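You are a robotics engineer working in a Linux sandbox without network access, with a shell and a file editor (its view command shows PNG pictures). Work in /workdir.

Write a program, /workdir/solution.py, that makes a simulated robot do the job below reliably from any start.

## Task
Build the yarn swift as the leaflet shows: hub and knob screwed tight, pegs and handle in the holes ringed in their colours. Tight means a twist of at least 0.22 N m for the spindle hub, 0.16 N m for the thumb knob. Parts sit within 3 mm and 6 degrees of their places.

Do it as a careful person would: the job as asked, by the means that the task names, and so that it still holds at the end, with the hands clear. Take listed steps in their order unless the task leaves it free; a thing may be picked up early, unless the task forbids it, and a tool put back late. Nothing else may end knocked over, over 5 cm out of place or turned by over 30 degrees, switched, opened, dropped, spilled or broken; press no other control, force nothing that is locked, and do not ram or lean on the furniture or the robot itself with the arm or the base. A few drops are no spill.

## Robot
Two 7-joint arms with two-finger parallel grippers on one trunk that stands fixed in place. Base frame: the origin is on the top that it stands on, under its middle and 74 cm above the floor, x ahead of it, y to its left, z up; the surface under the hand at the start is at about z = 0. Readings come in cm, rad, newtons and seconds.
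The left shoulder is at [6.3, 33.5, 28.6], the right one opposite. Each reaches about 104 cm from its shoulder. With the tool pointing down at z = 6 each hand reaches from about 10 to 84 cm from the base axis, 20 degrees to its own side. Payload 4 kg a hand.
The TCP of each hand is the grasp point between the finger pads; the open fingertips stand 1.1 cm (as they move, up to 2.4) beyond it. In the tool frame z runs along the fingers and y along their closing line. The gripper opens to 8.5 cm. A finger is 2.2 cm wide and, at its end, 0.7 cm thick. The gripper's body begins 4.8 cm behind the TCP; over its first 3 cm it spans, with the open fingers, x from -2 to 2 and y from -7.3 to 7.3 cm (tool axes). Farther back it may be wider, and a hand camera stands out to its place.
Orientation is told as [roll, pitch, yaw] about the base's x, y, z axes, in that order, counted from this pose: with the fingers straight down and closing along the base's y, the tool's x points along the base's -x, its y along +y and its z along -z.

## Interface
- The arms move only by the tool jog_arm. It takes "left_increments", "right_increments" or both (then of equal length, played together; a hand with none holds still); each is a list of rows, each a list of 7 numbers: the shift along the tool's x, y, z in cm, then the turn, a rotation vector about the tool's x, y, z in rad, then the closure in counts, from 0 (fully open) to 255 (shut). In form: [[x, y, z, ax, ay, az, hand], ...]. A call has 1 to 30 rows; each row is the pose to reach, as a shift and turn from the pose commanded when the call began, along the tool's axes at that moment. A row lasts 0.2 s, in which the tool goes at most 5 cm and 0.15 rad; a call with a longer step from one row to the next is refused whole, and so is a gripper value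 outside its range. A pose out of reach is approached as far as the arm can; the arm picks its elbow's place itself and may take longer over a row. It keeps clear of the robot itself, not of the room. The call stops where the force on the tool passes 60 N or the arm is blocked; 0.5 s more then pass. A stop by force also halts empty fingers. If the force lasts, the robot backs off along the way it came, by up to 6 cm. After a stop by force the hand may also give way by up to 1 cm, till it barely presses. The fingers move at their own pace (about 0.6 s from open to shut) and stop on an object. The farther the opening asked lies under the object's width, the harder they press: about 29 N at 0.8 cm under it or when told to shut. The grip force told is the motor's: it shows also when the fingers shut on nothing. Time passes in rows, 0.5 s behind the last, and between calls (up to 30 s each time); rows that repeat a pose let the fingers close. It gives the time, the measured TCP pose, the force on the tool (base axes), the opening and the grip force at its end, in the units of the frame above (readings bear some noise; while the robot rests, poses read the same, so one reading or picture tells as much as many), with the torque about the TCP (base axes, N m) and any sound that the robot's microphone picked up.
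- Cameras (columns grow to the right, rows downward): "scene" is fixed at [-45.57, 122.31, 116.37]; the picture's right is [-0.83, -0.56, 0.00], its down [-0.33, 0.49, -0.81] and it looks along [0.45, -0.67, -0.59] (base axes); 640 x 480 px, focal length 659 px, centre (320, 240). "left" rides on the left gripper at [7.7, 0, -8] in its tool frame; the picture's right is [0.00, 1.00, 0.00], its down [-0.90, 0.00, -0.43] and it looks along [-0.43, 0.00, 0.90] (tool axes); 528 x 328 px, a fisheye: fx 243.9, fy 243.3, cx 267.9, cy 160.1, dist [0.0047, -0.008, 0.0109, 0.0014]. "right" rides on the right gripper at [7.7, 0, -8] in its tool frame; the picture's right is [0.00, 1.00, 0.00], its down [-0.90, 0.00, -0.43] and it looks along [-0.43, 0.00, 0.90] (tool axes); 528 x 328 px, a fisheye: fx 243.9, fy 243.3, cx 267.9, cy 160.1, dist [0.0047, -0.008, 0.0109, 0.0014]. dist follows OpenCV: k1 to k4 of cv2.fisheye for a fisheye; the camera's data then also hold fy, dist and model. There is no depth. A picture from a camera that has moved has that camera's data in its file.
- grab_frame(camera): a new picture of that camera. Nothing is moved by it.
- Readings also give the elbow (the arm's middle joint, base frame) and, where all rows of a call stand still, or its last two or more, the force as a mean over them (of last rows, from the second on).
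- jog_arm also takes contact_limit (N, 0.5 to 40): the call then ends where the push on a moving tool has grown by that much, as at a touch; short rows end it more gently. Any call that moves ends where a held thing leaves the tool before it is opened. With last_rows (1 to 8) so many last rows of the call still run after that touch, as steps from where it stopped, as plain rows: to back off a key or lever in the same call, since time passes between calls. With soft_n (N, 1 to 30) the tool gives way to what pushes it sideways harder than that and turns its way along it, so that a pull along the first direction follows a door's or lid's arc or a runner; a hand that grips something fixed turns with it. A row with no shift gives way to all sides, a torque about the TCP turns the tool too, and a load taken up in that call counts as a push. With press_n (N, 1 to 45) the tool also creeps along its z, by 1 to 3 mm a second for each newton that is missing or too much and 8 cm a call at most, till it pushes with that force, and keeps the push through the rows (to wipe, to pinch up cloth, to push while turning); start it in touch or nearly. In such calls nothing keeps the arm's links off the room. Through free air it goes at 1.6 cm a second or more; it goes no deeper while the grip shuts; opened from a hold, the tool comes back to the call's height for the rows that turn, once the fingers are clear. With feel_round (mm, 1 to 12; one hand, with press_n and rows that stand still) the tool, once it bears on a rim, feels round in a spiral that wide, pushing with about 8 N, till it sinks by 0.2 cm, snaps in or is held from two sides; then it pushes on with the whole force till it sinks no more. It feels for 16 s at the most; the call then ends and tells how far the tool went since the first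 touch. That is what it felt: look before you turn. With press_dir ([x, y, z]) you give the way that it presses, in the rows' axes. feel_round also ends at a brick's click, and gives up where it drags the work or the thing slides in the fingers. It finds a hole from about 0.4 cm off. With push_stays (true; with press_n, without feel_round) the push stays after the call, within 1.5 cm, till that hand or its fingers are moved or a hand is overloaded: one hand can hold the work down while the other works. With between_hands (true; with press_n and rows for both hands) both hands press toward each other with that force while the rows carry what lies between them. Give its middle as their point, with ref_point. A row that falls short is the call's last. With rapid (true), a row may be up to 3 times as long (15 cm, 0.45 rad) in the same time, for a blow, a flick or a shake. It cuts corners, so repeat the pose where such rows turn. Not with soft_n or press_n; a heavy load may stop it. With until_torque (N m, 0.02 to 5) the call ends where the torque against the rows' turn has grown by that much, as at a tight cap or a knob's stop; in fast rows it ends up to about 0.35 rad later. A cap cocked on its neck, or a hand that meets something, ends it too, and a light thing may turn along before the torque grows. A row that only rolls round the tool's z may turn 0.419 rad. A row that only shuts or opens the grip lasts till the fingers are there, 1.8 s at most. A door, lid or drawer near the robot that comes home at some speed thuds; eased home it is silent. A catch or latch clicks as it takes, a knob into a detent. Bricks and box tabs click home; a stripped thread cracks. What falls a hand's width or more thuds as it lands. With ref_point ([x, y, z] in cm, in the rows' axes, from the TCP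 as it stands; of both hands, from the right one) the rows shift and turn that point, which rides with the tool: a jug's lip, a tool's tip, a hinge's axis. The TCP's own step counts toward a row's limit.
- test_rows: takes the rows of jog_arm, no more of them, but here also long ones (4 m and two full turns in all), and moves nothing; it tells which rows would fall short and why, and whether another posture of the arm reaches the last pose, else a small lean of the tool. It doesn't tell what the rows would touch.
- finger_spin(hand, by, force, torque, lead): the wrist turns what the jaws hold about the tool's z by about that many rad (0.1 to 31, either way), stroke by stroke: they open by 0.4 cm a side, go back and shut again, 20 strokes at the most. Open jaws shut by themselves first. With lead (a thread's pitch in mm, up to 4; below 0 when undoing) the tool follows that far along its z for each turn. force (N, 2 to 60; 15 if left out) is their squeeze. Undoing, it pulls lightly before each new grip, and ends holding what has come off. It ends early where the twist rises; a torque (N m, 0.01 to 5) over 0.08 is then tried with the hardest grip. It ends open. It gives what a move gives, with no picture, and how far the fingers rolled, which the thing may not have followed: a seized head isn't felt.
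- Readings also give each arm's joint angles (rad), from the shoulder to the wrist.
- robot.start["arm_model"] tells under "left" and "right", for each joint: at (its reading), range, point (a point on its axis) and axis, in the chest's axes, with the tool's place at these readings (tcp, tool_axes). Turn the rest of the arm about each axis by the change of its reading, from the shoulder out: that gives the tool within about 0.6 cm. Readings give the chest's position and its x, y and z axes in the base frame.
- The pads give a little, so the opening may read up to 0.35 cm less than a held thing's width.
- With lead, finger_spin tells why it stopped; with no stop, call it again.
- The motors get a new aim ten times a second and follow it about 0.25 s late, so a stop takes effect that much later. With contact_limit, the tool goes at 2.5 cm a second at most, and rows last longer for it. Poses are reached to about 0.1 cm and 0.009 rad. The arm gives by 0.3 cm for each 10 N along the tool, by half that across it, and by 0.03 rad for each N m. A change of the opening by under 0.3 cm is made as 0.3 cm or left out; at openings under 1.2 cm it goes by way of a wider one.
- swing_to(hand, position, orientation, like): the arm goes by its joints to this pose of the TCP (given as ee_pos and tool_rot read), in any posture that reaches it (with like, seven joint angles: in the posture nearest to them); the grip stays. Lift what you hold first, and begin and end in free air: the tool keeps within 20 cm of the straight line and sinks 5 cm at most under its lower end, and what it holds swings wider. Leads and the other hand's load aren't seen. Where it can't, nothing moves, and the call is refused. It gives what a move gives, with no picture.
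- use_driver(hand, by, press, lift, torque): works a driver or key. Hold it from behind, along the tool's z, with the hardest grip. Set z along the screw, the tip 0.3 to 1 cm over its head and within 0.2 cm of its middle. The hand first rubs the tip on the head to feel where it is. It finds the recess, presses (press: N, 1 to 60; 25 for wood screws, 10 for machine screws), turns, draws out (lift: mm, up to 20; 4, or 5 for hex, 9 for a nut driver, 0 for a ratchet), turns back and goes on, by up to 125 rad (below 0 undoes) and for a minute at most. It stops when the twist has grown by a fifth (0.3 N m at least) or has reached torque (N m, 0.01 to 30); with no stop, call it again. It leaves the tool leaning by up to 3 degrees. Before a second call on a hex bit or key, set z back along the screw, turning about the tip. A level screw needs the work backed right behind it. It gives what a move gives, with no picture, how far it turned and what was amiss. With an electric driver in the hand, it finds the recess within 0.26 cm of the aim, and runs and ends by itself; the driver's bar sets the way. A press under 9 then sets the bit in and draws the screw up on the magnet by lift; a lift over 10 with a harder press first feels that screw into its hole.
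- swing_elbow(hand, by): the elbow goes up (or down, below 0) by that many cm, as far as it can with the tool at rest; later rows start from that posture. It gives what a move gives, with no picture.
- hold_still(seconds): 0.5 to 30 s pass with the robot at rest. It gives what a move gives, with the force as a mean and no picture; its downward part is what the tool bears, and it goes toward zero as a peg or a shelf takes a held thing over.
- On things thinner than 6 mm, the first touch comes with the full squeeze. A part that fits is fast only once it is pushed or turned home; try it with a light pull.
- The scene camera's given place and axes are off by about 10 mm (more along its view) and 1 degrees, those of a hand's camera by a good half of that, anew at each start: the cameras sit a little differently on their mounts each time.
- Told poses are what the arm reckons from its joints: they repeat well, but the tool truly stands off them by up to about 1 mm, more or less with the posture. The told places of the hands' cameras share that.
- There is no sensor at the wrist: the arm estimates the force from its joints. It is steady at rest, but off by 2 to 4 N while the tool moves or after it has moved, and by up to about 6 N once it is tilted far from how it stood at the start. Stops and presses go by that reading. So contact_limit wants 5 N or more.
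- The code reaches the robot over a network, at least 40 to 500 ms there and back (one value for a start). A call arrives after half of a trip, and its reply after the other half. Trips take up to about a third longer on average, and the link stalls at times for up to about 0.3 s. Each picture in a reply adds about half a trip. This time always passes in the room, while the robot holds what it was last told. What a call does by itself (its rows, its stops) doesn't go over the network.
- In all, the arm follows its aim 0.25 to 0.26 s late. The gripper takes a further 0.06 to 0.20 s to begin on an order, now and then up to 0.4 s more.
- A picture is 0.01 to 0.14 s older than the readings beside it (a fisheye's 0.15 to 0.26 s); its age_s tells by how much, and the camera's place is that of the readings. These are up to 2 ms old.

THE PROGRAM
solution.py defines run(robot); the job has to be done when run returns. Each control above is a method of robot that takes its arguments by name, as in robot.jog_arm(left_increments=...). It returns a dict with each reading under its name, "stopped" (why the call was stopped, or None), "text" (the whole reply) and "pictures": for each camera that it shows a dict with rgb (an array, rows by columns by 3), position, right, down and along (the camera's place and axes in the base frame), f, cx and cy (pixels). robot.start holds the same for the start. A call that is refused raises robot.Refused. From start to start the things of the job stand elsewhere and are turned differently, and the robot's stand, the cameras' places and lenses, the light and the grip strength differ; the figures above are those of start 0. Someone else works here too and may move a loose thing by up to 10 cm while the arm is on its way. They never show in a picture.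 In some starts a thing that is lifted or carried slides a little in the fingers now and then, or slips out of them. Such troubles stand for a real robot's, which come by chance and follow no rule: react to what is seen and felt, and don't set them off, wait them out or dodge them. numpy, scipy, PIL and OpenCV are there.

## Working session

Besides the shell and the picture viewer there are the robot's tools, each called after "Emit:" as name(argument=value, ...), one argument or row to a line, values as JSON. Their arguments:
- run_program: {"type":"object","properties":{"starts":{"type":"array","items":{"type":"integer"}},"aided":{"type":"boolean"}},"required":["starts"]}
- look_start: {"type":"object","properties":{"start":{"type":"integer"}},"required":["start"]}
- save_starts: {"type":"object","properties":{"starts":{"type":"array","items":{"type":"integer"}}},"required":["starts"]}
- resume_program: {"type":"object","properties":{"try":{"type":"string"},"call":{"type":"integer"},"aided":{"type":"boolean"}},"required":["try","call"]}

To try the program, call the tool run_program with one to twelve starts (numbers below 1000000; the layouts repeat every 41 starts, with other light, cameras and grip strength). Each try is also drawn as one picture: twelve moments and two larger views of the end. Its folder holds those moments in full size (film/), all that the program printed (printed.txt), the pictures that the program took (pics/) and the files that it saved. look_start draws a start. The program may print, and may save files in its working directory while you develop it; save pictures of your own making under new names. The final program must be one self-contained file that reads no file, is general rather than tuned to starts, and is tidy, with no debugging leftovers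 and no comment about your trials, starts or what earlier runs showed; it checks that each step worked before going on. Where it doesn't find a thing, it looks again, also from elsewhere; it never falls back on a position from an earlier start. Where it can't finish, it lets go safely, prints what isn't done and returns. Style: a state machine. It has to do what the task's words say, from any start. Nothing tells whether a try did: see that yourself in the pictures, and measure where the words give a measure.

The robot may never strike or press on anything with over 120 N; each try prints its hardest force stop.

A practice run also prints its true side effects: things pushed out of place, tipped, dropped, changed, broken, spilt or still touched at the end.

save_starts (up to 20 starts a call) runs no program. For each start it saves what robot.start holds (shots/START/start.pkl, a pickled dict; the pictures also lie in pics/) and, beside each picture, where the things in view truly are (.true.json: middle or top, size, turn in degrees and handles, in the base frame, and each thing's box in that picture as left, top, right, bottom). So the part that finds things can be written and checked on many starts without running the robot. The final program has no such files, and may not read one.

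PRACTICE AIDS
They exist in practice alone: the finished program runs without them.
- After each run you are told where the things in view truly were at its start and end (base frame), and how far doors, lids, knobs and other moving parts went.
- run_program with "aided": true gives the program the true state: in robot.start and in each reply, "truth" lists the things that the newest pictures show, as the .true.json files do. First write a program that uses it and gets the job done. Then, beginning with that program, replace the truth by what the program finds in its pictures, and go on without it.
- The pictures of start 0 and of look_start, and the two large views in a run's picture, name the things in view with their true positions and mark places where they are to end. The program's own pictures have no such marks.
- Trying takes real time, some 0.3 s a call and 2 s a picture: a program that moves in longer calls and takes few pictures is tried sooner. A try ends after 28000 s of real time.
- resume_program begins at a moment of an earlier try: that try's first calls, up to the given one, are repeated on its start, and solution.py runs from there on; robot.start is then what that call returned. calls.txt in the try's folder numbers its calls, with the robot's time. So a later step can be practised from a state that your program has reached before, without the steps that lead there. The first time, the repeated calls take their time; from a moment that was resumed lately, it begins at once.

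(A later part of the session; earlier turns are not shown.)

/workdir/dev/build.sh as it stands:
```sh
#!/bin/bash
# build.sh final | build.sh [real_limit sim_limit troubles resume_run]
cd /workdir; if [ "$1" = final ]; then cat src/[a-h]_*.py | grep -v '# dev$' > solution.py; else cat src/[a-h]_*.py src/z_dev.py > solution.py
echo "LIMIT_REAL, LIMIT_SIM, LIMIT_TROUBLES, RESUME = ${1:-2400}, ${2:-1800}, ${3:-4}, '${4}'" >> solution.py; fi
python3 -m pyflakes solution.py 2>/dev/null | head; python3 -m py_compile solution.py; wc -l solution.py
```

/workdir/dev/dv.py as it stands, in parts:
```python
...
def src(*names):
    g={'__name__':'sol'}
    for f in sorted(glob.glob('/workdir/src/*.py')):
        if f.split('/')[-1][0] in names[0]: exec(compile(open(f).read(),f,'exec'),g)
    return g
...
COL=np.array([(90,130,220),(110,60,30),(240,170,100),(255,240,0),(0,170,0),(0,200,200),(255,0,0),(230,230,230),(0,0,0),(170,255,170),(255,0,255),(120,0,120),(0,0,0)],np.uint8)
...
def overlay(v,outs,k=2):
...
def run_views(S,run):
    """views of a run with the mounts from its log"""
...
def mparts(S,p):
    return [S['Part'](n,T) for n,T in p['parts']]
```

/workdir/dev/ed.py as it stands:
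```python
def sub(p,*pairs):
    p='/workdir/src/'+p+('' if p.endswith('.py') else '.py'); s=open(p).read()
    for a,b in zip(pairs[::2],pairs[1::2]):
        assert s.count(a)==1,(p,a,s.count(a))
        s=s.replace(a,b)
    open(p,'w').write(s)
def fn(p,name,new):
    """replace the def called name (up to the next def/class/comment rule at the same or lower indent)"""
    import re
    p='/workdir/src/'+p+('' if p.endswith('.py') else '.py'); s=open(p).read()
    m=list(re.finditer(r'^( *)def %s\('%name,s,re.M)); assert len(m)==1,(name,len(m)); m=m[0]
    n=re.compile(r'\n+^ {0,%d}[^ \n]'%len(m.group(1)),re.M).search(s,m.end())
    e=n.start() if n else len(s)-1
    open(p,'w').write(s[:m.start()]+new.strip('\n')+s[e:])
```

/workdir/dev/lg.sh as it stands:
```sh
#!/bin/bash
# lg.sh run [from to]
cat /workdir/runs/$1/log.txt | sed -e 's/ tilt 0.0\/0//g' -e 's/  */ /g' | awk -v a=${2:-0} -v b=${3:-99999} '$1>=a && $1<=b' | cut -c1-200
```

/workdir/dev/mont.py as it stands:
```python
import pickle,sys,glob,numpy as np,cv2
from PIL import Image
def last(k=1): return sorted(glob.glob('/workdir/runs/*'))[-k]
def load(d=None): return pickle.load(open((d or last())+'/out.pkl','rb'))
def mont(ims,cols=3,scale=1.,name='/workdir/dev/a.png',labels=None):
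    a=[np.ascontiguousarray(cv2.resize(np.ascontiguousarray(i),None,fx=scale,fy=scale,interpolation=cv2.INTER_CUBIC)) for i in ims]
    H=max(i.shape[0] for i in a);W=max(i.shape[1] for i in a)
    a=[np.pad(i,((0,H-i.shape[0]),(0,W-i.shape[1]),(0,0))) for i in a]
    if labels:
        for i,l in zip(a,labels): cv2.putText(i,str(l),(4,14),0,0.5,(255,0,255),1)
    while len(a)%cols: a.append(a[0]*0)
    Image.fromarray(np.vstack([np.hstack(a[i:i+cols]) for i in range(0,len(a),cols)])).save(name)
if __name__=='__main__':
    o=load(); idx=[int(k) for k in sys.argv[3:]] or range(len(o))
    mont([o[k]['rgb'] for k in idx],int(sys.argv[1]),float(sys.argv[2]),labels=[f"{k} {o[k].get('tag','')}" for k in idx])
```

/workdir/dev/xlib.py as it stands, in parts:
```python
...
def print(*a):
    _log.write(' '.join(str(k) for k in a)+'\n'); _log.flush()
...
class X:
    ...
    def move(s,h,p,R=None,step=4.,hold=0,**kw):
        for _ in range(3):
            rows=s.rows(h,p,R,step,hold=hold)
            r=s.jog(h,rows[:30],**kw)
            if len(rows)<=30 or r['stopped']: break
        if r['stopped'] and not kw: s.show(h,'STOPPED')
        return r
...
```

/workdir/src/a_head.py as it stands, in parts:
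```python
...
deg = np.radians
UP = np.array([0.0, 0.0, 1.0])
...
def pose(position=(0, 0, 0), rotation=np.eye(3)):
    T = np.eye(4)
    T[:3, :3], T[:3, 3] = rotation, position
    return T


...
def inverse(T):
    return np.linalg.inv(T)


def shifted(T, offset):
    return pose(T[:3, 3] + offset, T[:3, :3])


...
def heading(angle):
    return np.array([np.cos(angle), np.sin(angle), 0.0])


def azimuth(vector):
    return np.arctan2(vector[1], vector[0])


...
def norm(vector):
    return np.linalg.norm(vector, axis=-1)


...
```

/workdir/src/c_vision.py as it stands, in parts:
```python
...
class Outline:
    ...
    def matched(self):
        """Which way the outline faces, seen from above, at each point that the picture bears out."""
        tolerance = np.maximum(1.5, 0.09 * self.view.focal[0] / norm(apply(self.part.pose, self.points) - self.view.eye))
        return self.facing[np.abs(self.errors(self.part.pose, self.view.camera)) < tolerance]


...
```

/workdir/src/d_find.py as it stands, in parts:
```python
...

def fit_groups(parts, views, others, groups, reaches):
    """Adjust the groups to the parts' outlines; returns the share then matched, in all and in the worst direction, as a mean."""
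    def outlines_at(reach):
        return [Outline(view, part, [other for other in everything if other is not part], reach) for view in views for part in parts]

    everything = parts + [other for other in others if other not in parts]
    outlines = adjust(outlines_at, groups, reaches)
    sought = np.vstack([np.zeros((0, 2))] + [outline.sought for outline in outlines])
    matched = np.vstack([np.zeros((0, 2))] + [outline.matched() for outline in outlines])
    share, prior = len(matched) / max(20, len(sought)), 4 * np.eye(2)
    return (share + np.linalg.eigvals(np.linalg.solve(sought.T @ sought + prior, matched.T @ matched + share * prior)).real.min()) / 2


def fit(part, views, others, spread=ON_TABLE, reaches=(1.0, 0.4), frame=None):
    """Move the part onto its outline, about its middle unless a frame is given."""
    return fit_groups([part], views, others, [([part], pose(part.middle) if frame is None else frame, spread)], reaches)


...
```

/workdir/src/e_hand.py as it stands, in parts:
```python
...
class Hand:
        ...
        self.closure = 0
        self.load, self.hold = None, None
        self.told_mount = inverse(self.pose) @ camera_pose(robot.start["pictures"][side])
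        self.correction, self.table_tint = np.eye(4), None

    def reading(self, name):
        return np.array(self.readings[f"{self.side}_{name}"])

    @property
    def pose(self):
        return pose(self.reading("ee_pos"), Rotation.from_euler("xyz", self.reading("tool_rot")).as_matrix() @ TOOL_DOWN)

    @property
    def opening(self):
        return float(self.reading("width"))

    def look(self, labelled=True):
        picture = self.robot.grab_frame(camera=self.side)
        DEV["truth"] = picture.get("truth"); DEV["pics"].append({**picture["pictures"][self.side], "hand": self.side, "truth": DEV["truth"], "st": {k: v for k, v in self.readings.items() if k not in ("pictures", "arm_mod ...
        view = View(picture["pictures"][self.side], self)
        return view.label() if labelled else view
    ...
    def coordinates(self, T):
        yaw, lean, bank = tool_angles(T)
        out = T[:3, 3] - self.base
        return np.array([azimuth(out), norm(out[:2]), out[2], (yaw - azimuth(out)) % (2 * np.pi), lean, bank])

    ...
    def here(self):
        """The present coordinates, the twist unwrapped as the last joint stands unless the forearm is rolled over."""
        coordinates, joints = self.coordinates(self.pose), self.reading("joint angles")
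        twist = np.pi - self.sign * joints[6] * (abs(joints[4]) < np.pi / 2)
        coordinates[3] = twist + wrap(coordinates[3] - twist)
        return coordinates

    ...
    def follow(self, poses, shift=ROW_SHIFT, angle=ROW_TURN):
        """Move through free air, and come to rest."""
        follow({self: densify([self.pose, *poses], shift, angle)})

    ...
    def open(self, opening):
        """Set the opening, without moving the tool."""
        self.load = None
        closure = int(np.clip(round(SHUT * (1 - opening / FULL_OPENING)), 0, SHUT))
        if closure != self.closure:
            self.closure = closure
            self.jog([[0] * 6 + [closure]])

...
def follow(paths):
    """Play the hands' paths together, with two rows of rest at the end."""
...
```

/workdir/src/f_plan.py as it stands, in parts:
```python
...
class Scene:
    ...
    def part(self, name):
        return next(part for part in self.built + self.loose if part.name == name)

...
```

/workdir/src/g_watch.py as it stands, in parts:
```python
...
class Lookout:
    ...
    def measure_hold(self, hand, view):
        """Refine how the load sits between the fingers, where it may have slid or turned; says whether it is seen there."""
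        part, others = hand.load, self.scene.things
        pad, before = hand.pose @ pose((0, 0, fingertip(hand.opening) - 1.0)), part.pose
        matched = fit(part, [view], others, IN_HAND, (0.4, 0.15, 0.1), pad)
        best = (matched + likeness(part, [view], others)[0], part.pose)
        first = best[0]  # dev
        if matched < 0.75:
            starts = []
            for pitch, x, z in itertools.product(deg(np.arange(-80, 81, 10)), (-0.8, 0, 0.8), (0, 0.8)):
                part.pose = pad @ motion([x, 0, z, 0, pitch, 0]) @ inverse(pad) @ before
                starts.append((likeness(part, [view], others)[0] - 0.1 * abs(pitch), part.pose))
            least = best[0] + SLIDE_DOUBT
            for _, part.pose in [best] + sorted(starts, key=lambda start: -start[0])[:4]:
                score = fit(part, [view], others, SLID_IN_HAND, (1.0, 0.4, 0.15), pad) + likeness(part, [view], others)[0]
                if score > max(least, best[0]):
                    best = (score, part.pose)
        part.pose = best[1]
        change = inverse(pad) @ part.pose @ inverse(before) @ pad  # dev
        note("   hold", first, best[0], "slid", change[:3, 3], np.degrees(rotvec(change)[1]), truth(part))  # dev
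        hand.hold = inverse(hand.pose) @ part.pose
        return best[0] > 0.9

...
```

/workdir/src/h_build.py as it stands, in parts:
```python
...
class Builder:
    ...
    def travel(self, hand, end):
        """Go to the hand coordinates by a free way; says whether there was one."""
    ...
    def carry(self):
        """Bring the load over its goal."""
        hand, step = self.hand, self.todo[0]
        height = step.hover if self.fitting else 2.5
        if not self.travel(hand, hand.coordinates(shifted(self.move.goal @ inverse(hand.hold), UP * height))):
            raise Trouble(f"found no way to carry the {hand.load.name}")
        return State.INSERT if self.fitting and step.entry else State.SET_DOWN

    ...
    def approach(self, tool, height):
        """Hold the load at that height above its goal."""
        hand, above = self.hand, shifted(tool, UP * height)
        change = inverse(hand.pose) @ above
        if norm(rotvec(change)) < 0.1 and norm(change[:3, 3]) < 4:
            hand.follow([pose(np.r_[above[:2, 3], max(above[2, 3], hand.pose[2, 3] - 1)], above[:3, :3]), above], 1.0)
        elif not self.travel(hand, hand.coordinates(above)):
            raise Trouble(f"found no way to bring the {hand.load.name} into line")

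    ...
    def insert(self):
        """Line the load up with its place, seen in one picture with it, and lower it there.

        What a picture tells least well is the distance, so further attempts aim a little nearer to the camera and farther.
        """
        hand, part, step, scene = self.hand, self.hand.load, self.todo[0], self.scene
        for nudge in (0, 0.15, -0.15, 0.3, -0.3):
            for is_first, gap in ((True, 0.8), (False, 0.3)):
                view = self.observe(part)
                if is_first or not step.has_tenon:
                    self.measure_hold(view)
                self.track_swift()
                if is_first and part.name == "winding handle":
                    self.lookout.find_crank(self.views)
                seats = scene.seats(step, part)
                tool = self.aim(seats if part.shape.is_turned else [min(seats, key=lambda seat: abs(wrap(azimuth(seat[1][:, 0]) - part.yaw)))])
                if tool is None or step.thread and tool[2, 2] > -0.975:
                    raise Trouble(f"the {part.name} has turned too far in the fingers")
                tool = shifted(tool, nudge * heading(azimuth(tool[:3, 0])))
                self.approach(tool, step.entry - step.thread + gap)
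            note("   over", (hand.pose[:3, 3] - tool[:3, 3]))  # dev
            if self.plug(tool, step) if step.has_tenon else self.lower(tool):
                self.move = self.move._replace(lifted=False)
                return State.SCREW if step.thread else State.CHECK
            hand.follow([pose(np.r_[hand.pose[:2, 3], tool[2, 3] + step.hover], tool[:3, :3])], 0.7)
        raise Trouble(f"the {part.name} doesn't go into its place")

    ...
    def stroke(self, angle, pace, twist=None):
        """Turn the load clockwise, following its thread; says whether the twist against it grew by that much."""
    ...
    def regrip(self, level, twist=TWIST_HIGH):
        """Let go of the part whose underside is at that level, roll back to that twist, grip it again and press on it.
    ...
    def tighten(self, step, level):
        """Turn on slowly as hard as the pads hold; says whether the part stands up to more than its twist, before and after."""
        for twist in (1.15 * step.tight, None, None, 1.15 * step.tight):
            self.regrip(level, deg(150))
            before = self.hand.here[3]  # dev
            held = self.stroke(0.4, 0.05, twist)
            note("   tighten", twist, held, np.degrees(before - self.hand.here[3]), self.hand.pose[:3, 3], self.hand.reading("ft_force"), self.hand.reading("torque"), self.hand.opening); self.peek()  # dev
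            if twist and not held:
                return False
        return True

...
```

```bash
cd /workdir/dev; cat > v5.py <<'EOF'
"""v5.py run:t ... : in-hand part, raw + labels + nominal outline"""
from dv import *
S=src('abcdefg'); ims=[]; cache={}
for a in sys.argv[1:]:
  run,t=a.split(':')
  if run not in cache: cache[run]=run_views(S,run)
  o,H,at=cache[run]
  for v in at(float(t)):
    P=[p for p in mparts(S,v.p)]; part=min(P,key=lambda p:np.linalg.norm(p.middle-v.tool[:3,3]))
    oth=[p for p in P if p is not part]
    ol=S['Outline'](v,part,oth,0.4); print(part.name,len(ol.points),len(ol.sought),S['likeness'](part,[v],P))
    k=3; im=overlay(v,[ol],k); lab=cv2.resize(COL[v.labels],None,fx=k,fy=k,interpolation=cv2.INTER_NEAREST)
    ims+=[i[60*k:300*k,170*k:370*k] for i in(im,lab)]
mont(ims,4 if len(ims)>2 else 2,1)
EOF
python3 v5.py 032_start24:1182.1 030_start10:861.5
```

```text
skein peg 8 8 (np.float64(0.85), np.float64(0.588235295117647))
skein peg 9 9 (np.float64(0.796875), np.float64(0.593939394939394))
```

View /workdir/dev/a.png

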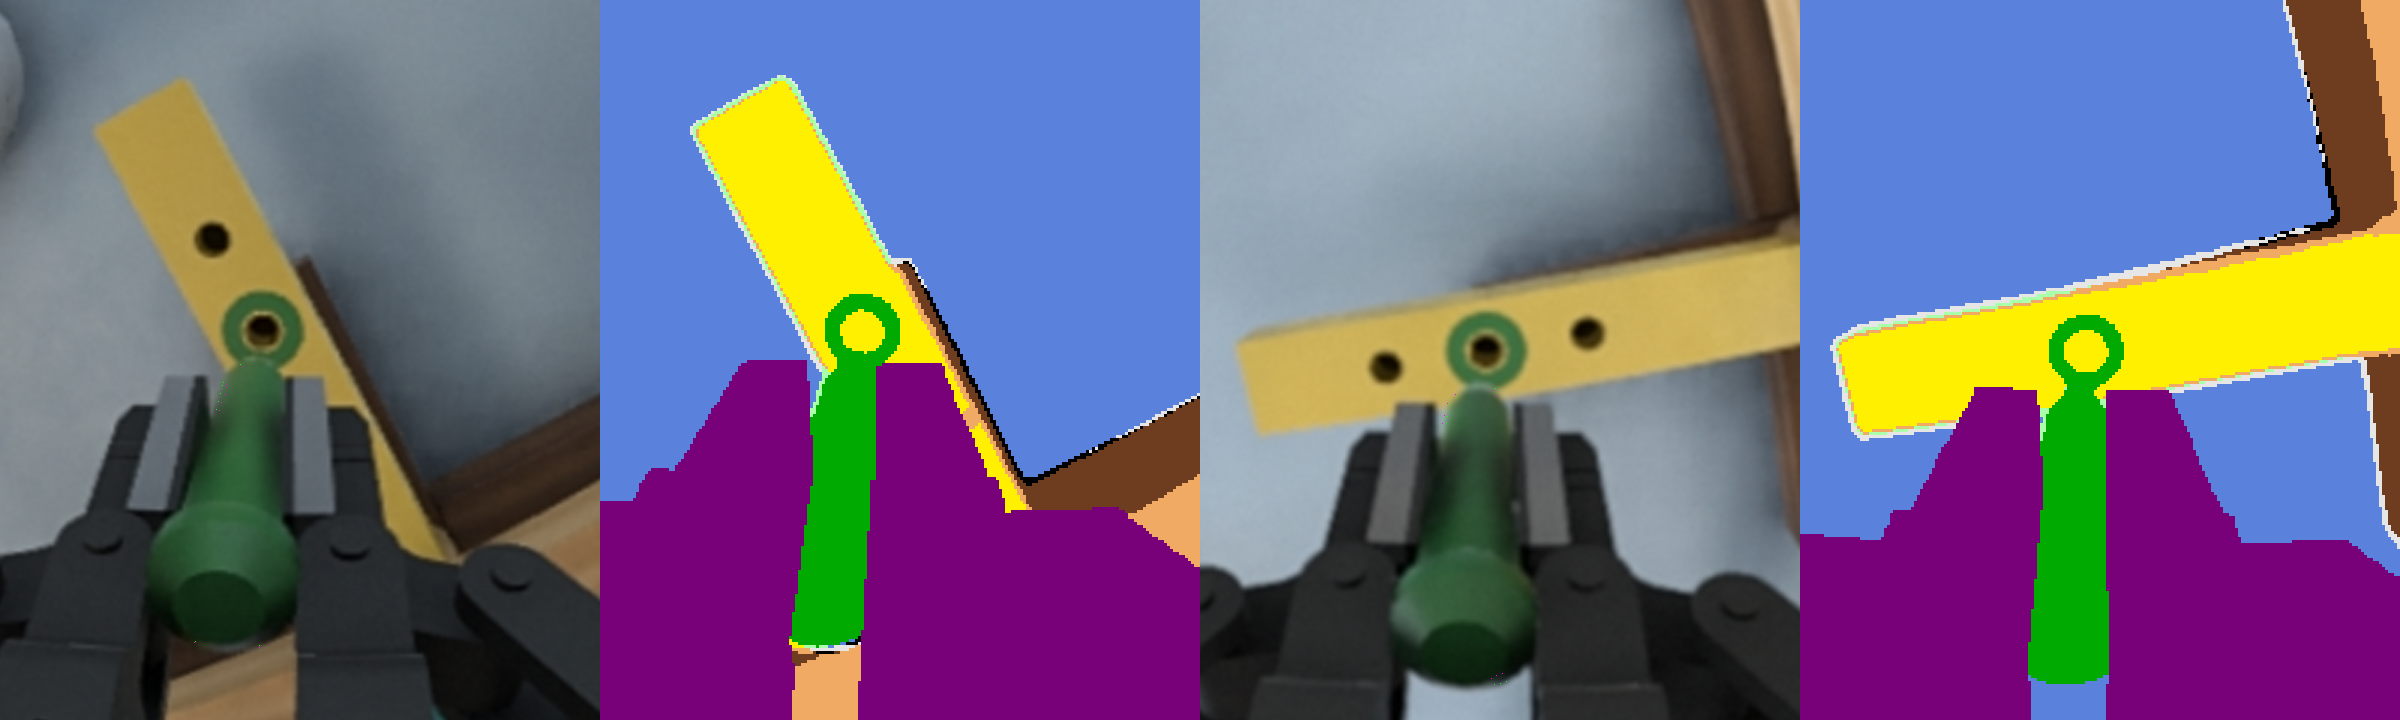

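```bash
cd /workdir/dev; cat > t22.py <<'EOF'
"""in-hand fits of pegs: counts of outline points"""
from dv import *
S=src('abcdefg')
for run in sys.argv[1:]:
  o,H,at=run_views(S,run)
  for l in open(f'/workdir/runs/{run}/log.txt'):
    if ' hold ' in l and ('skein' in l or 'winding' in l):
      t=float(l.split()[0]); v=at(t)[0]
      P=mparts(S,v.p); part=min([p for p in P if p.name in('skein peg','winding handle')],key=lambda p:np.linalg.norm(p.middle-v.tool[:3,3])); oth=[p for p in P if p is not part]
      pad=v.tool@S['pose']((0,0,1.4)); m=S['fit'](part,[v],P,S['IN_HAND'],(0.4,.15,.1),pad)
      ol=S['Outline'](v,part,oth,0.1)
      print(run,t,part.name[:5],'lean %.0f'%np.degrees(S['tool_angles'](v.tool)[1]),'m %.2f'%m,'sought',len(ol.sought),'found',len(ol.points),'matched',len(ol.matched()),'like %.2f'%S['likeness'](part,[v],P)[0], l.split('[')[-2][-1:],l.split('[')[-1].strip())
EOF
python3 t22.py 032_start24 032_start6 032_start25 032_start11 030_start10 2>&1 | cut -c1-150
```

```text
032_start24 1064.8 skein lean 0 m 0.88 sought 21 found 21 matched 19 like 0.85   0.12  0.   -0.1 ]  tilt 0.3/0]
032_start24 1102.0 skein lean -0 m 1.00 sought 21 found 21 matched 21 like 0.85   0.1  -0.05 -0.03]  tilt 0.1/0]
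032_start24 1137.2 skein lean 0 m 1.00 sought 23 found 23 matched 23 like 0.85   0.16  0.07 -0.01]  tilt 0.5/0]
032_start24 1182.1 skein lean 15 m 0.31 sought 6 found 6 matched 6 like 0.85   -0.19  0.26 -0.55]  tilt 14.7/0]
032_start24 1284.6 skein lean -46 m 0.92 sought 53 found 51 matched 50 like 0.38   -0.    0.13  0.02]  tilt 87.6/89]
032_start24 1335.8 skein lean 55 m 0.97 sought 61 found 60 matched 60 like 0.80   0.02 -0.12  0.07]  tilt 0.4/1]
032_start24 1392.7 windi lean -0 m 1.00 sought 35 found 35 matched 35 like 0.85   0.18 0.05 0.06]  tilt 0.6/0]
032_start6 839.7 skein lean 0 m 1.00 sought 26 found 26 matched 26 like 0.85   -0.04  0.01  0.04]  tilt 0.4/0]
032_start6 869.2 skein lean 0 m 1.00 sought 28 found 28 matched 28 like 0.85   0.   0.04 0.1 ]  tilt 0.4/0]
032_start6 895.8 skein lean 0 m 1.00 sought 25 found 25 matched 25 like 0.82   -0.   -0.01 -0.08]  tilt 0.1/0]
032_start6 933.8 skein lean 0 m 1.00 sought 26 found 26 matched 26 like 0.84   0.22 -0.02  0.31]  tilt 0.7/1]
032_start6 949.6 skein lean -1 m 1.00 sought 26 found 26 matched 26 like 0.85   0.15 -0.02  0.26]  tilt 0.1/2]
032_start6 1007.4 windi lean 0 m 1.00 sought 42 found 42 matched 42 like 0.85   -0.    0.11  0.04]  tilt 0.8/0]
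032_start25 976.9 skein lean 0 m 1.00 sought 20 found 20 matched 20 like 0.85   0.01 -0.01 -0.05]  tilt 0.2/0]
032_start25 1002.7 skein lean 0 m 1.00 sought 20 found 20 matched 20 like 0.85   -0.02 -0.04  0.02]  tilt 0.3/0]
032_start25 1030.8 skein lean -0 m 1.00 sought 21 found 21 matched 21 like 0.85   -0.07 -0.05 -0.02]  tilt 0.4/0]
032_start25 1057.6 skein lean -0 m 1.00 sought 21 found 21 matched 21 like 0.85   -0.07 -0.01 -0.08]  tilt 0.3/0]
032_start25 1103.3 windi lean 15 m 1.00 sought 24 found 24 matched 24 like 0.85   0.1  0.04 0.06]  tilt 0.3/0]
032_start11 837.9 skein lean -0 m 1.00 sought 24 found 24 matched 24 like 0.85   0.08  0.01 -0.02]  tilt 0.1/0]
032_start11 863.2 skein lean -0 m 1.00 sought 23 found 23 matched 23 like 0.85   0.01  0.02 -0.06]  tilt 0.3/0]
032_start11 887.6 skein lean 0 m 1.00 sought 23 found 23 matched 23 like 0.85   0.04  0.03 -0.11]  tilt 0.5/0]
032_start11 913.3 skein lean 0 m 1.00 sought 20 found 20 matched 20 like 0.85   0.04  0.04 -0.07]  tilt 0.6/0]
032_start11 940.3 windi lean -0 m 1.00 sought 41 found 41 matched 41 like 0.85   -0.    0.05  0.07]  tilt 0.6/0]
030_start10 768.1 skein lean -15 m 0.78 sought 33 found 33 matched 28 like 0.85   -0.01  0.09  0.  ]  tilt 0.3/0]
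030_start10 795.4 skein lean -15 m 1.00 sought 37 found 37 matched 37 like 0.85   -0.02  0.03 -0.03]  tilt 0.4/0]
030_start10 819.7 skein lean -0 m 1.00 sought 24 found 24 matched 24 like 0.85   -0.04  0.03 -0.04]  tilt 0.2/0]
030_start10 861.5 skein lean 15 m 0.47 sought 8 found 8 matched 8 like 0.81   -0.55 -0.01 -1.  ]  tilt 5.5/0]
030_start10 917.4 skein lean 15 m 0.97 sought 80 found 79 matched 79 like 0.85   -0.12  0.05  0.14]  tilt 90.6/88]
030_start10 947.1 skein lean 55 m 1.00 sought 66 found 66 matched 66 like 0.83   -0.05 -0.01  0.12]  tilt 0.4/0]
030_start10 973.7 windi lean 0 m 0.97 sought 39 found 39 matched 39 like 0.85   -0.1   0.01  0.03]  tilt 0.6/0]
030_start10 982.7 windi lean -1 m 0.90 sought 40 found 40 matched 37 like 0.85   -0.02 -0.    0.07]  tilt 0.4/1]
030_start10 991.1 windi lean -1 m 1.00 sought 43 found 43 matched 43 like 0.85   -0.09 -0.07  0.15]  tilt 0.7/0]
030_start10 999.7 windi lean -2 m 0.96 sought 39 found 39 matched 38 like 0.85   -0.07 -0.07  0.12]  tilt 0.5/1]
030_start10 1008.1 windi lean -1 m 0.95 sought 44 found 43 matched 43 like 0.85   -0.06 -0.11  0.19]  tilt 0.4/1]
030_start10 1022.4 windi lean -2 m 1.00 sought 44 found 44 matched 44 like 0.85   -0.08 -0.09  0.14]  tilt 0.6/2]
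030_start10 1056.3 windi lean -0 m 0.96 sought 36 found 35 matched 35 like 0.85   -0.01  0.11  0.1 ]  tilt 0.7/0]
```

```bash
cd /workdir; grep -H "heard" runs/032*/log.txt | sed -e 's/  */ /g' -e 's/runs\///' -e 's/\/log.txt//' | cut -c1-150; dev/lg.sh 032_start25 70 135; dev/lg.sh 032_start25 545 625 | grep -v "saved\|swift matched"
```

```text
032_start24:1200.4 | ['heard: thud'] z 14.67 F [-0.3 -3.6 0.5]
 70.5 mount left [ 0.14 -0.44 -1.11] [-0.45 0.35 0.26] 0.92
 70.5 mount right [-0.41 0.07 -0.54] [0.06 0.17 0.55] 0.92
 70.5 find spindle hub [40.45 44.54 1.77] [spindle [ 0.15 0.14 -0.03] tilt 90.0/90]
 70.5 find thumb knob [27.85 2.47 1.15] [thumb [-0.05 -0.03 -0.05] ]
 70.5 find winding handle [ 24.32 -32.67 2.65] [winding [-0.08 -0.07 -0.05] ]
 70.5 find bearing ring [18.76 40.63 0.4 ] [bearing [-0.04 0.13 0. ] ]
 70.5 find bearing ring [30.4 43.68 0.4 ] [bearing [-0. 0.18 0. ] ]
 70.5 SEARCH studded foot bar
 70.5 CHOOSE_SITE studded foot bar
 70.5 site 32.0 10.5 150.0 cost 5.01 
 70.5 PLAN studded foot bar
 70.5 saved, call 42 real 99.32
 70.5 try studded foot bar right 0.05 from [ 1.13 50.51 2.79 5.07 0. 0. ] to [ 0.96 50.85 2.79 4.8 0. 0. ] open 5.4 True True
 70.5 PICK studded foot bar
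 78.1 confirm studded foot bar matched 0.03 like 0.15 sight 0.75 moved [-0.11 1.17] [studded [ 3.56 -2.63 -0.05] y0.3]
 78.1 TROUBLE PICK the studded foot bar isn't where it was
 78.1 RECOVER studded foot bar
 81.5 SEARCH studded foot bar
 93.0 elbow right [ 1.72 0.62 0.9 1.49 -0.5 1.27 -1.14] [ 1.46 0.53 0.43 1.48 -0.23 1.19 -1.38] 1.8
 94.8 find fallen studded foot bar 0 0.98 [20.51 16.7 2.05] [studded [-0.09 -0. -0.05] y-0.3]
 94.8 settle studded foot bar [0.97, 0.46, 0.46, 0.4, 0.92, -0.05, -0.11, -0.04]
 94.8 settled [20.5 16.7 2.05] [0. 0. 1.] [studded [-0.1 -0. -0.05] y-0.3]
 94.8 CHOOSE_SITE studded foot bar
 94.8 site 32.0 10.5 150.0 cost 5.01 
 94.8 PLAN studded foot bar
 94.8 saved, call 59 real 125.27
 94.8 try studded foot bar right 0.05 from [ 1.35 51.22 2.79 1.7 0. 0. ] to [ 1.1 50.75 2.79 1.52 0. 0. ] open 5.4 True True
 94.8 PICK studded foot bar
 100.0 confirm studded foot bar matched 0.91 like 0.99 sight 0.75 moved [ 0.02 -0.05] [studded [-0.08 -0.05 -0.05] y-0.3]
 104.3 grasp off [-0.02 0.06 -0. ]
 107.5 CARRY studded foot bar
 109.3 | ['stopped in row 4 (right hand): the held thing left the tool'] z 5.43 F [-0.4 0.6 2.1]
 109.3 TROUBLE CARRY the arm stopped short (stopped in row 4 (right hand): the held thing left the tool; the commanded pose is now the measured one)
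 109.3 RECOVER studded foot bar
 112.1 CARRY studded foot bar
 114.8 SET_DOWN studded foot bar
 114.8 hold 0.82 1.61 slid [-2.84 0.3 2.61] 0.45 [studded [-0.04 0.11 0.01] y-1.2 tilt 1.2/0]
 119.5 set down 0.08
 122.4 confirm studded foot bar matched 1.0 like 1.0 sight 0.92 moved [ 0.05 -0.11] [studded [-0.03 -0.07 -0.05] y-0.2]
 122.4 PLAN studded foot bar
 122.4 saved, call 80 real 160.61
 122.4 try studded foot bar right 0.06 from [ 1.11 51.04 2.79 1.8 0. 0. ] to [ 1.1 50.75 2.79 1.52 0. -0. ] open 5.4 True True
 122.4 PICK studded foot bar
 125.5 confirm studded foot bar matched 0.95 like 0.99 sight 0.76 moved [-0. -0.02] [studded [-0.04 -0.08 -0.05] y-0.2]
 129.8 grasp off [-0.08 0.02 0.01]
 132.8 CARRY studded foot bar
 134.9 SET_DOWN studded foot bar
 134.9 hold 1.85 1.85 slid [ 0.05 0.07 -0.03] -0.18 [studded [ 0.01 -0.04 0. ] y0.1 tilt 0.2/0]
 547.1 sits bearing ring [ 0.01 0. -0.11] matched 0.85 like 0.96 0.66 [bearing [ 0.11 -0. -0.11] tilt 0.1/0]
 547.1 BUILT bearing ring
 547.1 PLAN lower arm
 547.1 try lower arm left 0.69 from [-0.06 24.3 2.91 3.13 -0.26 0. ] to [-0.74 32.21 9.41 3.38 -0.26 0. ] open 4.8 True True
 547.1 PICK lower arm
 551.5 confirm lower arm matched 0.98 like 0.99 sight 0.56 moved [-0.08 0.02] [lower [ 0.13 -0.01 0. ] y0.1]
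 555.7 grasp off [ 0.07 0.01 -0.01]
 558.3 CARRY lower arm
 559.9 | ['stopped in row 6 (left hand): the held thing left the tool'] z 11.35 F [ 0.6 -1.1 -0.2]
 559.9 TROUBLE CARRY the lower arm slipped out of the fingers
 559.9 RECOVER lower arm
 562.5 SEARCH lower arm
 575.6 find fallen lower arm 0 0.95 [34.68 26.72 1.1 ] [lower [0.18 0.02 0. ] y0.3]
 575.6 settle lower arm [1.2, 0.37, 0.74, 0.35, 1.18, 0.35, 0.72, -0.17]
 575.6 settled [34.68 26.72 1.1 ] [0. 0. 1.] [lower [0.18 0.02 0. ] y0.3]
 575.6 PLAN lower arm
 575.6 try lower arm left 0.74 from [-0.22 26.2 2.91 3.21 -0.26 -0. ] to [-0.74 32.21 9.41 3.38 -0.26 -0. ] open 4.8 True True
 575.6 PICK lower arm
 582.3 confirm lower arm matched 0.96 like 0.97 sight 0.56 moved [-0.05 -0.05] [lower [ 0.13 -0.02 0. ] y0.2]
 586.9 grasp off [-0.01 -0.05 -0.04]
 590.1 CARRY lower arm
 591.4 | ['stopped in row 4 (left hand): the held thing left the tool'] z 9.45 F [ 0.8 -1.1 -1.6]
 591.4 TROUBLE CARRY the lower arm slipped out of the fingers
 591.4 RECOVER lower arm
 594.8 SEARCH lower arm
 607.9 find fallen lower arm 0 0.9 [34.57 26.77 1.1 ] [lower [0.07 0.07 0. ] y-0.4]
 607.9 settle lower arm [1.25, 0.37, 0.76, 0.32, 1.2, 0.35, 0.71, 0.25]
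 607.9 settled [34.65 26.75 1.1 ] [0. 0. 1.] [lower [0.15 0.05 0. ] y-0.4]
 607.9 PLAN lower arm
 607.9 try lower arm left 0.74 from [-0.22 26.16 2.91 3.22 -0.26 -0. ] to [-0.74 32.21 9.41 3.38 -0.26 -0. ] open 4.8 True True
 607.9 PICK lower arm
 614.6 confirm lower arm matched 1.0 like 0.98 sight 0.56 moved [-0.03 -0.02] [lower [0.12 0.03 0. ] y-0.5]
 619.2 grasp off [ 0.06 -0.01 0. ]
 621.9 CARRY lower arm
```

```bash
cd /workdir; for r in 10 11 24 27; do dev/lg.sh 032_start$r | grep "tighten" -A1 | grep -v "^--" | cut -c1-140 | head -16; echo; done | head -50
```

```text
 360.3 tighten 0.25 True 0.77 [26.13 -4.43 5.85] [ 2.4 -4.4 4.5] [ 0.75 0.13 -0.19] 3.52
 360.3 [('studd', 12.0, 2.1), ('lower', -1.0, 1.1), ('spind', -132.0, 6.7), ('thumb', 124.0, 1.2)]
 367.4 tighten None False 21.52 [26.13 -4.4 5.85] [ 1.3 -3.6 19.4] [-0.32 0.23 0.64] 3.56
 367.4 [('studd', 13.0, 2.1), ('lower', -1.0, 1.1), ('spind', -142.0, 6.7), ('thumb', 124.0, 1.2)]
 375.4 tighten None False 22.26 [26.12 -4.17 5.83] [-1.4 -2.4 18.2] [ 0.35 -0.12 0.57] 3.56
 375.4 [('studd', 13.0, 2.1), ('lower', -1.0, 1.1), ('spind', -142.0, 6.7), ('thumb', 124.0, 1.2)]
 382.4 tighten 0.25 True 1.43 [26.19 -4.07 5.82] [-0.4 1.8 3.4] [-1.09 -0.6 -0.1 ] 3.56
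 382.4 [('studd', 16.0, 2.1), ('lower', -1.0, 1.1), ('spind', -139.0, 6.7), ('thumb', 124.0, 1.2)]
 676.8 tighten 0.18 False 22.8 [26.44 -4.52 12.3 ] [-0.3 2.8 9.8] [-0.05 0.15 -0.11] 3.31
 676.8 [('studd', 16.0, 2.1), ('lower', 15.0, 7.6), ('spind', -139.0, 6.7), ('thumb', 169.0, 10.9)]
 713.2 tighten 0.18 True 2.17 [26.52 -4.57 12.15] [0.3 1. 0.9] [-0.2 0.04 -0.31] 3.31
 713.2 [('studd', 16.0, 2.1), ('lower', 15.0, 7.6), ('spind', -139.0, 6.7), ('thumb', 156.0, 10.7)]
 720.8 tighten None False 22.19 [26.49 -4.57 12.02] [0. 0.5 6.7] [-0.06 0.22 0.06] 3.4
 720.8 [('studd', 16.0, 2.1), ('lower', 15.0, 7.6), ('spind', -139.0, 6.7), ('thumb', 151.0, 10.7)]
 729.0 tighten None False 21.89 [26.45 -4.63 12.06] [-2.9 0. 6.5] [-0.18 0.09 0.27] 3.31
 729.0 [('studd', 16.0, 2.1), ('lower', 15.0, 7.6), ('spind', -139.0, 6.7), ('thumb', 151.0, 10.7)]

 347.5 tighten 0.25 False 22.84 [28.75 12.18 6.08] [-2.8 -1.2 24.3] [-0.07 0.12 -0.14] 3.6
 347.5 [('studd', -39.0, 2.1), ('lower', 178.0, 1.1), ('spind', 90.0, 6.9), ('thumb', -77.0, 1.2)]
 405.2 tighten 0.25 True 2.59 [28.81 11.87 5.85] [2.5 0. 5.3] [-1.42 1.12 -0.07] 3.6
 405.2 [('studd', -39.0, 2.1), ('lower', 178.0, 1.1), ('spind', 127.0, 6.7)]
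 413.1 tighten None False 21.67 [28.84 11.72 5.83] [-9.3 -7. 27.7] [ 0.91 -1.02 0.01] 3.52
 413.1 [('studd', -43.0, 2.1), ('lower', 178.0, 1.1), ('spind', 118.0, 6.7)]
 421.7 tighten None False 22.07 [28.96 11.77 5.82] [-3.5 -1.5 15.5] [-0.05 -0.08 0.43] 3.52
 421.7 [('studd', -42.0, 2.1), ('lower', 178.0, 1.1), ('spind', 116.0, 6.7)]
 429.4 tighten 0.25 True 0.04 [29.03 11.57 5.85] [-2.1 -0.6 -1. ] [ 0.27 -0.48 -0.09] 3.55
 429.4 [('studd', -39.0, 2.1), ('lower', 178.0, 1.1), ('spind', 119.0, 6.7)]
 785.3 tighten 0.18 True 4.7 [29.38 11.31 12.26] [-3. 0.2 1.8] [ 0.02 -0.53 -0.1 ] 3.4
 785.3 [('studd', -40.0, 2.1), ('lower', 139.0, 7.6), ('spind', 118.0, 6.7), ('thumb', -5.0, 10.7)]
 793.1 tighten None False 22.56 [29.4 11.26 12.17] [-2.5 -2.7 7.8] [ 0.27 -0.18 0.2 ] 3.36
 793.1 [('studd', -40.0, 2.1), ('lower', 139.0, 7.6), ('spind', 118.0, 6.7), ('thumb', -14.0, 10.7)]
 801.8 tighten None False 21.92 [29.53 11.18 12.1 ] [-0.8 -1.1 4.3] [ 0.1 -0.19 0.23] 3.4
 801.8 [('studd', -41.0, 2.1), ('lower', 139.0, 7.6), ('spind', 117.0, 6.7), ('thumb', -15.0, 10.7)]

 441.3 tighten 0.25 True 4.33 [33.88 26.8 5.87] [-0.2 0.8 1.1] [-0.05 0.11 0.23] 3.55
 441.3 [('studd', -122.0, 2.1), ('lower', 1.0, 1.1), ('spind', -177.0, 6.7), ('thumb', -66.0, 1.2)]
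 451.5 tighten None False 21.71 [33.87 26.69 5.84] [-5.6 3.4 30.2] [-0.39 0.04 0.84] 3.6
 451.5 [('studd', -123.0, 2.1), ('lower', 1.0, 1.1), ('spind', 168.0, 6.7), ('thumb', -66.0, 1.2)]
 462.6 tighten None False 21.17 [33.94 26.52 5.86] [-3.2 0.7 19.1] [0.03 0.3 0.52] 3.55
 462.6 [('studd', -124.0, 2.1), ('lower', 1.0, 1.1), ('spind', 167.0, 6.7), ('thumb', -66.0, 1.2)]
 471.4 tighten 0.25 True 0.42 [34.04 26.53 5.85] [ 0.1 -2. 11.8] [0.47 1.01 0.05] 3.55
 471.4 [('studd', -123.0, 2.1), ('lower', 1.0, 1.1), ('spind', 168.0, 6.7), ('thumb', -66.0, 1.2)]
 896.0 tighten 0.18 True 4.9 [33.72 26.33 12.31] [-0.4 1.1 0.9] [-0.35 0.01 0.15] 3.4
 896.0 [('studd', -123.0, 2.1), ('lower', -122.0, 7.6), ('spind', 168.0, 6.7), ('thumb', -21.0, 10.8)]
 906.5 tighten None False 23.04 [33.72 26.46 12.3 ] [-1.8 1.1 9.3] [-0.12 0.17 0.31] 3.4
 906.5 [('studd', -123.0, 2.1), ('lower', -122.0, 7.6), ('spind', 168.0, 6.7), ('thumb', -44.0, 10.8)]
 917.4 tighten None False 22.66 [33.68 26.37 12.3 ] [-0.3 -0.6 13. ] [-0.2 0.07 0.27] 3.4
 917.4 [('studd', -123.0, 2.1), ('lower', -122.0, 7.6), ('spind', 168.0, 6.7), ('thumb', -66.0, 10.8)]
 929.0 tighten 0.18 False 22.93 [33.8 26.43 12.36] [-3.8 2. 13.2] [-0.21 0.05 0.12] 3.4
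 929.0 [('studd', -123.0, 2.1), ('lower', -122.0, 7.6), ('spind', 168.0, 6.7), ('thumb', -89.0, 10.8)]
```

```bash
cd /workdir/dev; cat > t23.py <<'EOF'
"""tighten sequences: per stroke (held?, hand turn, true turn of the part against the foot)"""
import sys,re,glob,ast
for d in sorted(sum([glob.glob(f'/workdir/runs/{a}*') for a in sys.argv[1:]],[])):
    L=open(d+'/log.txt').read().split('\n'); out=[]; last=None; name=None
    for i,l in enumerate(L):
        w=l.split()
        if len(w)>2 and w[1]=='SCREW': name=w[2][:5]; out.append('\n   '+name+':'); last=None
        if len(w)>1 and w[1] in('tighten','stroke'):
            y=None
            if "[('" in L[i+1]:
                T={a:b for a,b,c in ast.literal_eval(L[i+1][L[i+1].index('[('):])}
                if name in T and 'studd' in T: y=T[name]-T['studd']
            dy='?' if y is None or last is None else '%.0f'%((last-y+180)%360-180)
            last=y
            if w[1]=='tighten': out.append(('T' if w[3]=='True' else 'F' if w[2]!='None' else 'n')+'%.0f/%s'%(float(w[4]),dy))
            elif y is not None: out.append('|s%.0f'%float(w[2]))
    print(d.split('/')[-1],' '.join(out))
EOF
python3 t23.py 032 030 029 | grep -v "^0.* $" | cut -c1-150 | paste - - | cut -c1-220
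```

```text
   spind: |s205 F23/24 |s66 F23/22 |s217 T3/1 n21/9 n22/1 T0/0 	   thumb: |s5 F23/23 |s63 T1/1 n22/9 n22/0 T1/-1
   spind: |s88 F23/6 |s5 T1/0 n22/6 n22/0 T1/0 	   thumb: |s56 T1/1 n23/11 n22/0 T1/0
   spind: |s66 T6/6 n23/23 n23/23 F23/23 |s188 F23/23 |s214 T1/1 n22/7 n22/0 T21/0 	   thumb: |s145 T18/18 n23/23 n22/23 F23/23 |s178 F23/23 |s27 F23/22 |s95 T5/2 n22/14 n23/0 T4/-1
   spind: |s16 F23/22 |s22 F22/22 |s28 T1/0 n21/12 n22/0 T2/0 	   thumb: |s174 T9/10 n23/22 n23/23 F23/23 |s10 T13/10 n22/12 n23/0 T2/-2
   spind: |s106 T0/-1 n22/6 n22/0 T0/0 	   thumb: |s59 F23/23 |s204 T2/0 n22/4 n22/0 T1/0
   spind: |s102 T1/1 n21/12 n22/0 T3/0 	   thumb: |s68 T2/1 n22/19 n22/0 T0/0
   spind: |s113 T0/0 n22/6 n21/2 T0/0 	   thumb: |s99 T0/3 n23/1 n22/1 T1/-1
   spind: |s110 T0/0 n22/9 n22/1 T0/0 	   thumb: |s44 F23/23 |s31 T1/3 n22/1 n22/0 T1/0
   spind:	   spind: |s112 T0/1 n23/5 n22/0 T1/1 
   thumb: |s25 F23/23 |s52 T1/1 n22/7 n22/0 T0/0	   spind: |s62 T1/1 n22/2 n21/7 F23/1 |s13 T8/0 n22/0 n21/0 T1/1 
   thumb: |s57 T1/1 n22/13 n22/0 T2/-1	   spind: 
   spind: 	   spind: 
   spind: 	   spind: 
   spind: 	   spind:
   spind: |s92 T4/3 n22/4 n22/2 F22/1 |s1 T1/-1 n22/0 n21/1 T0/-1 	   thumb: |s21 F23/23 |s44 T1/1 n22/13 n21/1 T0/-1
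   spind: |s59 T1/1 n22/6 n22/0 T0/1 	   thumb: |s91 T1/2 n22/8 n22/0 T0/0
   spind: |s33 F22/23 |s89 F23/23 |s70 F22/23 |s84 T1/1 n23/0 n22/2 T1/0 	   thumb: |s157 T23/23 n23/22 n23/23 F23/23 |s58 T1/3 n23/7 n22/0 T1/0
   spind: |s16 F23/23 |s80 F23/23 |s188 T4/5 n22/13 n23/5 T0/0 	   thumb: |s8 F23/23 |s5 F23/23 |s16 T2/2 n22/14 n22/0 T0/0
   spind: |s63 T5/3 n22/3 n22/7 T0/0 	   thumb: |s92 T9/6 n23/7 n23/0 T3/0
   spind:	   spind: |s17 F23/22 |s74 T0/2 n22/7 n22/4 T0/-1 
   thumb: |s53 F23/21 |s20 T1/1 n22/6 n22/0 T0/0	   spind: |s65 T1/0 n22/11 n22/0 T1/0 
   thumb: |s170 F23/23 |s132 T2/3 n22/5 n22/0 T5/0	   spind: |s73 F23/23 |s215 T3/0 n22/5 n22/3 T0/0 
   thumb: |s72 T5/4 n23/9 n22/0 T1/-1	   spind: |s137 T1/3 n22/7 n21/5 T1/0 
   thumb: |s74 T5/5 n22/18 n22/2 T1/0	   spind: |s99 T0/2 n23/10 n22/5 T1/0 
   thumb: |s81 T1/2 n23/2 n22/0 T1/0	   spind: |s225 F23/23 |s89 T1/2 n22/9 n22/4 T0/0 
   thumb: |s106 T1/-2 n22/6 n22/0 T1/-1	   spind: |s11 F23/23 |s14 F23/23 |s7 F23/24 |s16 F23/23 |s145 T22/22 n22/5 n22/3 T-0/0 
   thumb: |s67 T3/2 n23/16 n23/0 T10/0	   spind: |s78 T0/0 n22/4 n22/1 T0/0 
   thumb: |s12 F22/22 |s73 F23/23 |s186 T12/0 n22/7 n22/0 T20/0	   spind: |s89 T4/5 n22/14 n21/0 T0/0 
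   thumb: |s7 T5/5 n23/23 n23/22 F23/23 |s46 F23/23 |s56 F22/22 |s104 T0/0 n22/1 n23/0 T2/0	   spind: |s50 F23/23 |s32 T10/6 n23/2 n22/2 F22/0 |s1 T1/-1 n23/0 n22/1 T0/0 
   thumb: |s29 F23/23 |s70 T0/2 n23/0 n22/0 T1/0	   spind: |s55 T11/3 n21/10 n21/0 T0/1 
   thumb: |s39 T1/1 n22/9 n22/-1 T1/0	   spind: |s31 T19/19 n22/18 n22/6 T1/-1 
   thumb: |s32 F23/23 |s29 T4/4 n22/11 n22/0 T1/-1	   spind: |s106 T0/2 n21/12 n22/2 T1/1 
   thumb: |s50 F23/23 |s17 T2/2 n22/8 n22/0 T1/-1	
```

```bash
cd /workdir/dev; cat > /tmp/e2.py <<'EOF'
import sys; sys.path.insert(0,'/workdir/dev')
from ed import *
sub('h_build','''        """Turn on slowly as hard as the pads hold; says whether the part stands up to more than its twist, before and after."""
        for twist in (1.15 * step.tight, None, None, 1.15 * step.tight):
            self.regrip(level, deg(150))
            before = self.hand.here[3]  # dev
            held = self.stroke(0.4, 0.05, twist)
''','''        """Turn on slowly as hard as the pads hold; says whether the part stands up to more than its twist, before and twice after."""
        proof = 1.15 * step.tight
        for angle, twist in ((0.4, proof), (0.4, None), (0.4, None), (0.28, proof), (0.28, proof)):
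            self.regrip(level, deg(150))
            before = self.hand.here[3]  # dev
            held = self.stroke(angle, 0.05, twist)
''','''        hand, step = self.hand, self.todo[0]
        height = step.hover if self.fitting else 2.5
        if not self.travel(hand, hand.coordinates(shifted(self.move.goal @ inverse(hand.hold), UP * height))):
''','''        hand, step = self.hand, self.todo[0]
        tool = self.move.goal @ inverse(hand.hold)
        if not self.travel(hand, hand.coordinates(step.lookout_pose(tool) if self.fitting else shifted(tool, UP * 2.5))):
''','''            hand.follow([pose(np.r_[hand.pose[:2, 3], tool[2, 3] + step.hover], tool[:3, :3])], 0.7)
''','''            above = step.lookout_pose(tool)
            hand.follow([pose(np.r_[hand.pose[:2, 3], above[2, 3]], tool[:3, :3]), above], 0.7)
''')
sub('f_plan','''    @property
    def hover(self):
        """From how far above its place it is lined up: a tenon has to be seen clear of the painted ring of its colour."""
        return self.entry - self.thread + (4.5 if self.has_tenon else 2.5)
''','''    def lookout_pose(self, tool):
        """From where the tool lines the part up: a tenon has to be seen clear of the painted ring of its colour."""
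        above = shifted(tool, UP * (self.entry - self.thread + 2.5))
        return shifted(above, 2 * UP - 1.3 * heading(azimuth(tool[:3, 0]))) if self.has_tenon else above
''')
sub('d_find','''def fit_groups(parts, views, others, groups, reaches):
    """Adjust the groups to the parts' outlines; returns the share then matched, in all and in the worst direction, as a mean."""
''','''def fit_groups(parts, views, others, groups, reaches, enough=20):
    """Adjust the groups to the parts' outlines; returns the share then matched, in all and in the worst direction, as a mean.

    With fewer than enough points of outline in sight, the share counts for less.
    """
''','max(20, len(sought))','max(enough, len(sought))','''reaches=(1.0, 0.4), frame=None):''','''reaches=(1.0, 0.4), frame=None, enough=20):''',
'''frame, spread)], reaches)''','''frame, spread)], reaches, enough)''')
sub('g_watch','IN_HAND, (0.4, 0.15, 0.1), pad)','IN_HAND, (0.4, 0.15, 0.1), pad, 8)')
EOF
python3 /tmp/e2.py; grep -n "hover" ../src/*.py | grep -v "self.hover\|def hover"; cd /workdir; dev/build.sh 3300 1900 9; cd dev; export OMP_NUM_THREADS=1; (timeout 200 python3 ps.py n 0 0 1 2 3 > /tmp/a.txt 2>&1 &) ; timeout 200 python3 ps.py m 0 8 9 10 11; cat /tmp/a.txt
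```

```text
2483 solution.py
8 OK  606s/9 spind>  
9 OK  626s/11 spind> spind> upper$6  
10 OK  629s/10 spind> spind>  
11 OK  658s/12 spind> spind>  
0 OK  633s/9 spind> thumb>  
1 OK  638s/12 thumb> spind> spind>  
2 OK  583s/9 spind>  
3 OK  574s/7 spind>  
```

```bash
cd /workdir; sed -i 's/norm(change\[:3, 3\]) < 4:/norm(change[:3, 3]) < 5:/' src/h_build.py; dev/build.sh 3300 1900 9; cd dev; export OMP_NUM_THREADS=1; rm -f /tmp/ps_*; nohup sh -c 'for s in 1 2; do python3 ps.py vs $s > /tmp/ps_vs$s.txt 2>&1; python3 ps.py mvs $s > /tmp/ps_mvs$s.txt 2>&1; done' >/dev/null 2>&1 &
```

```text
2483 solution.py
```

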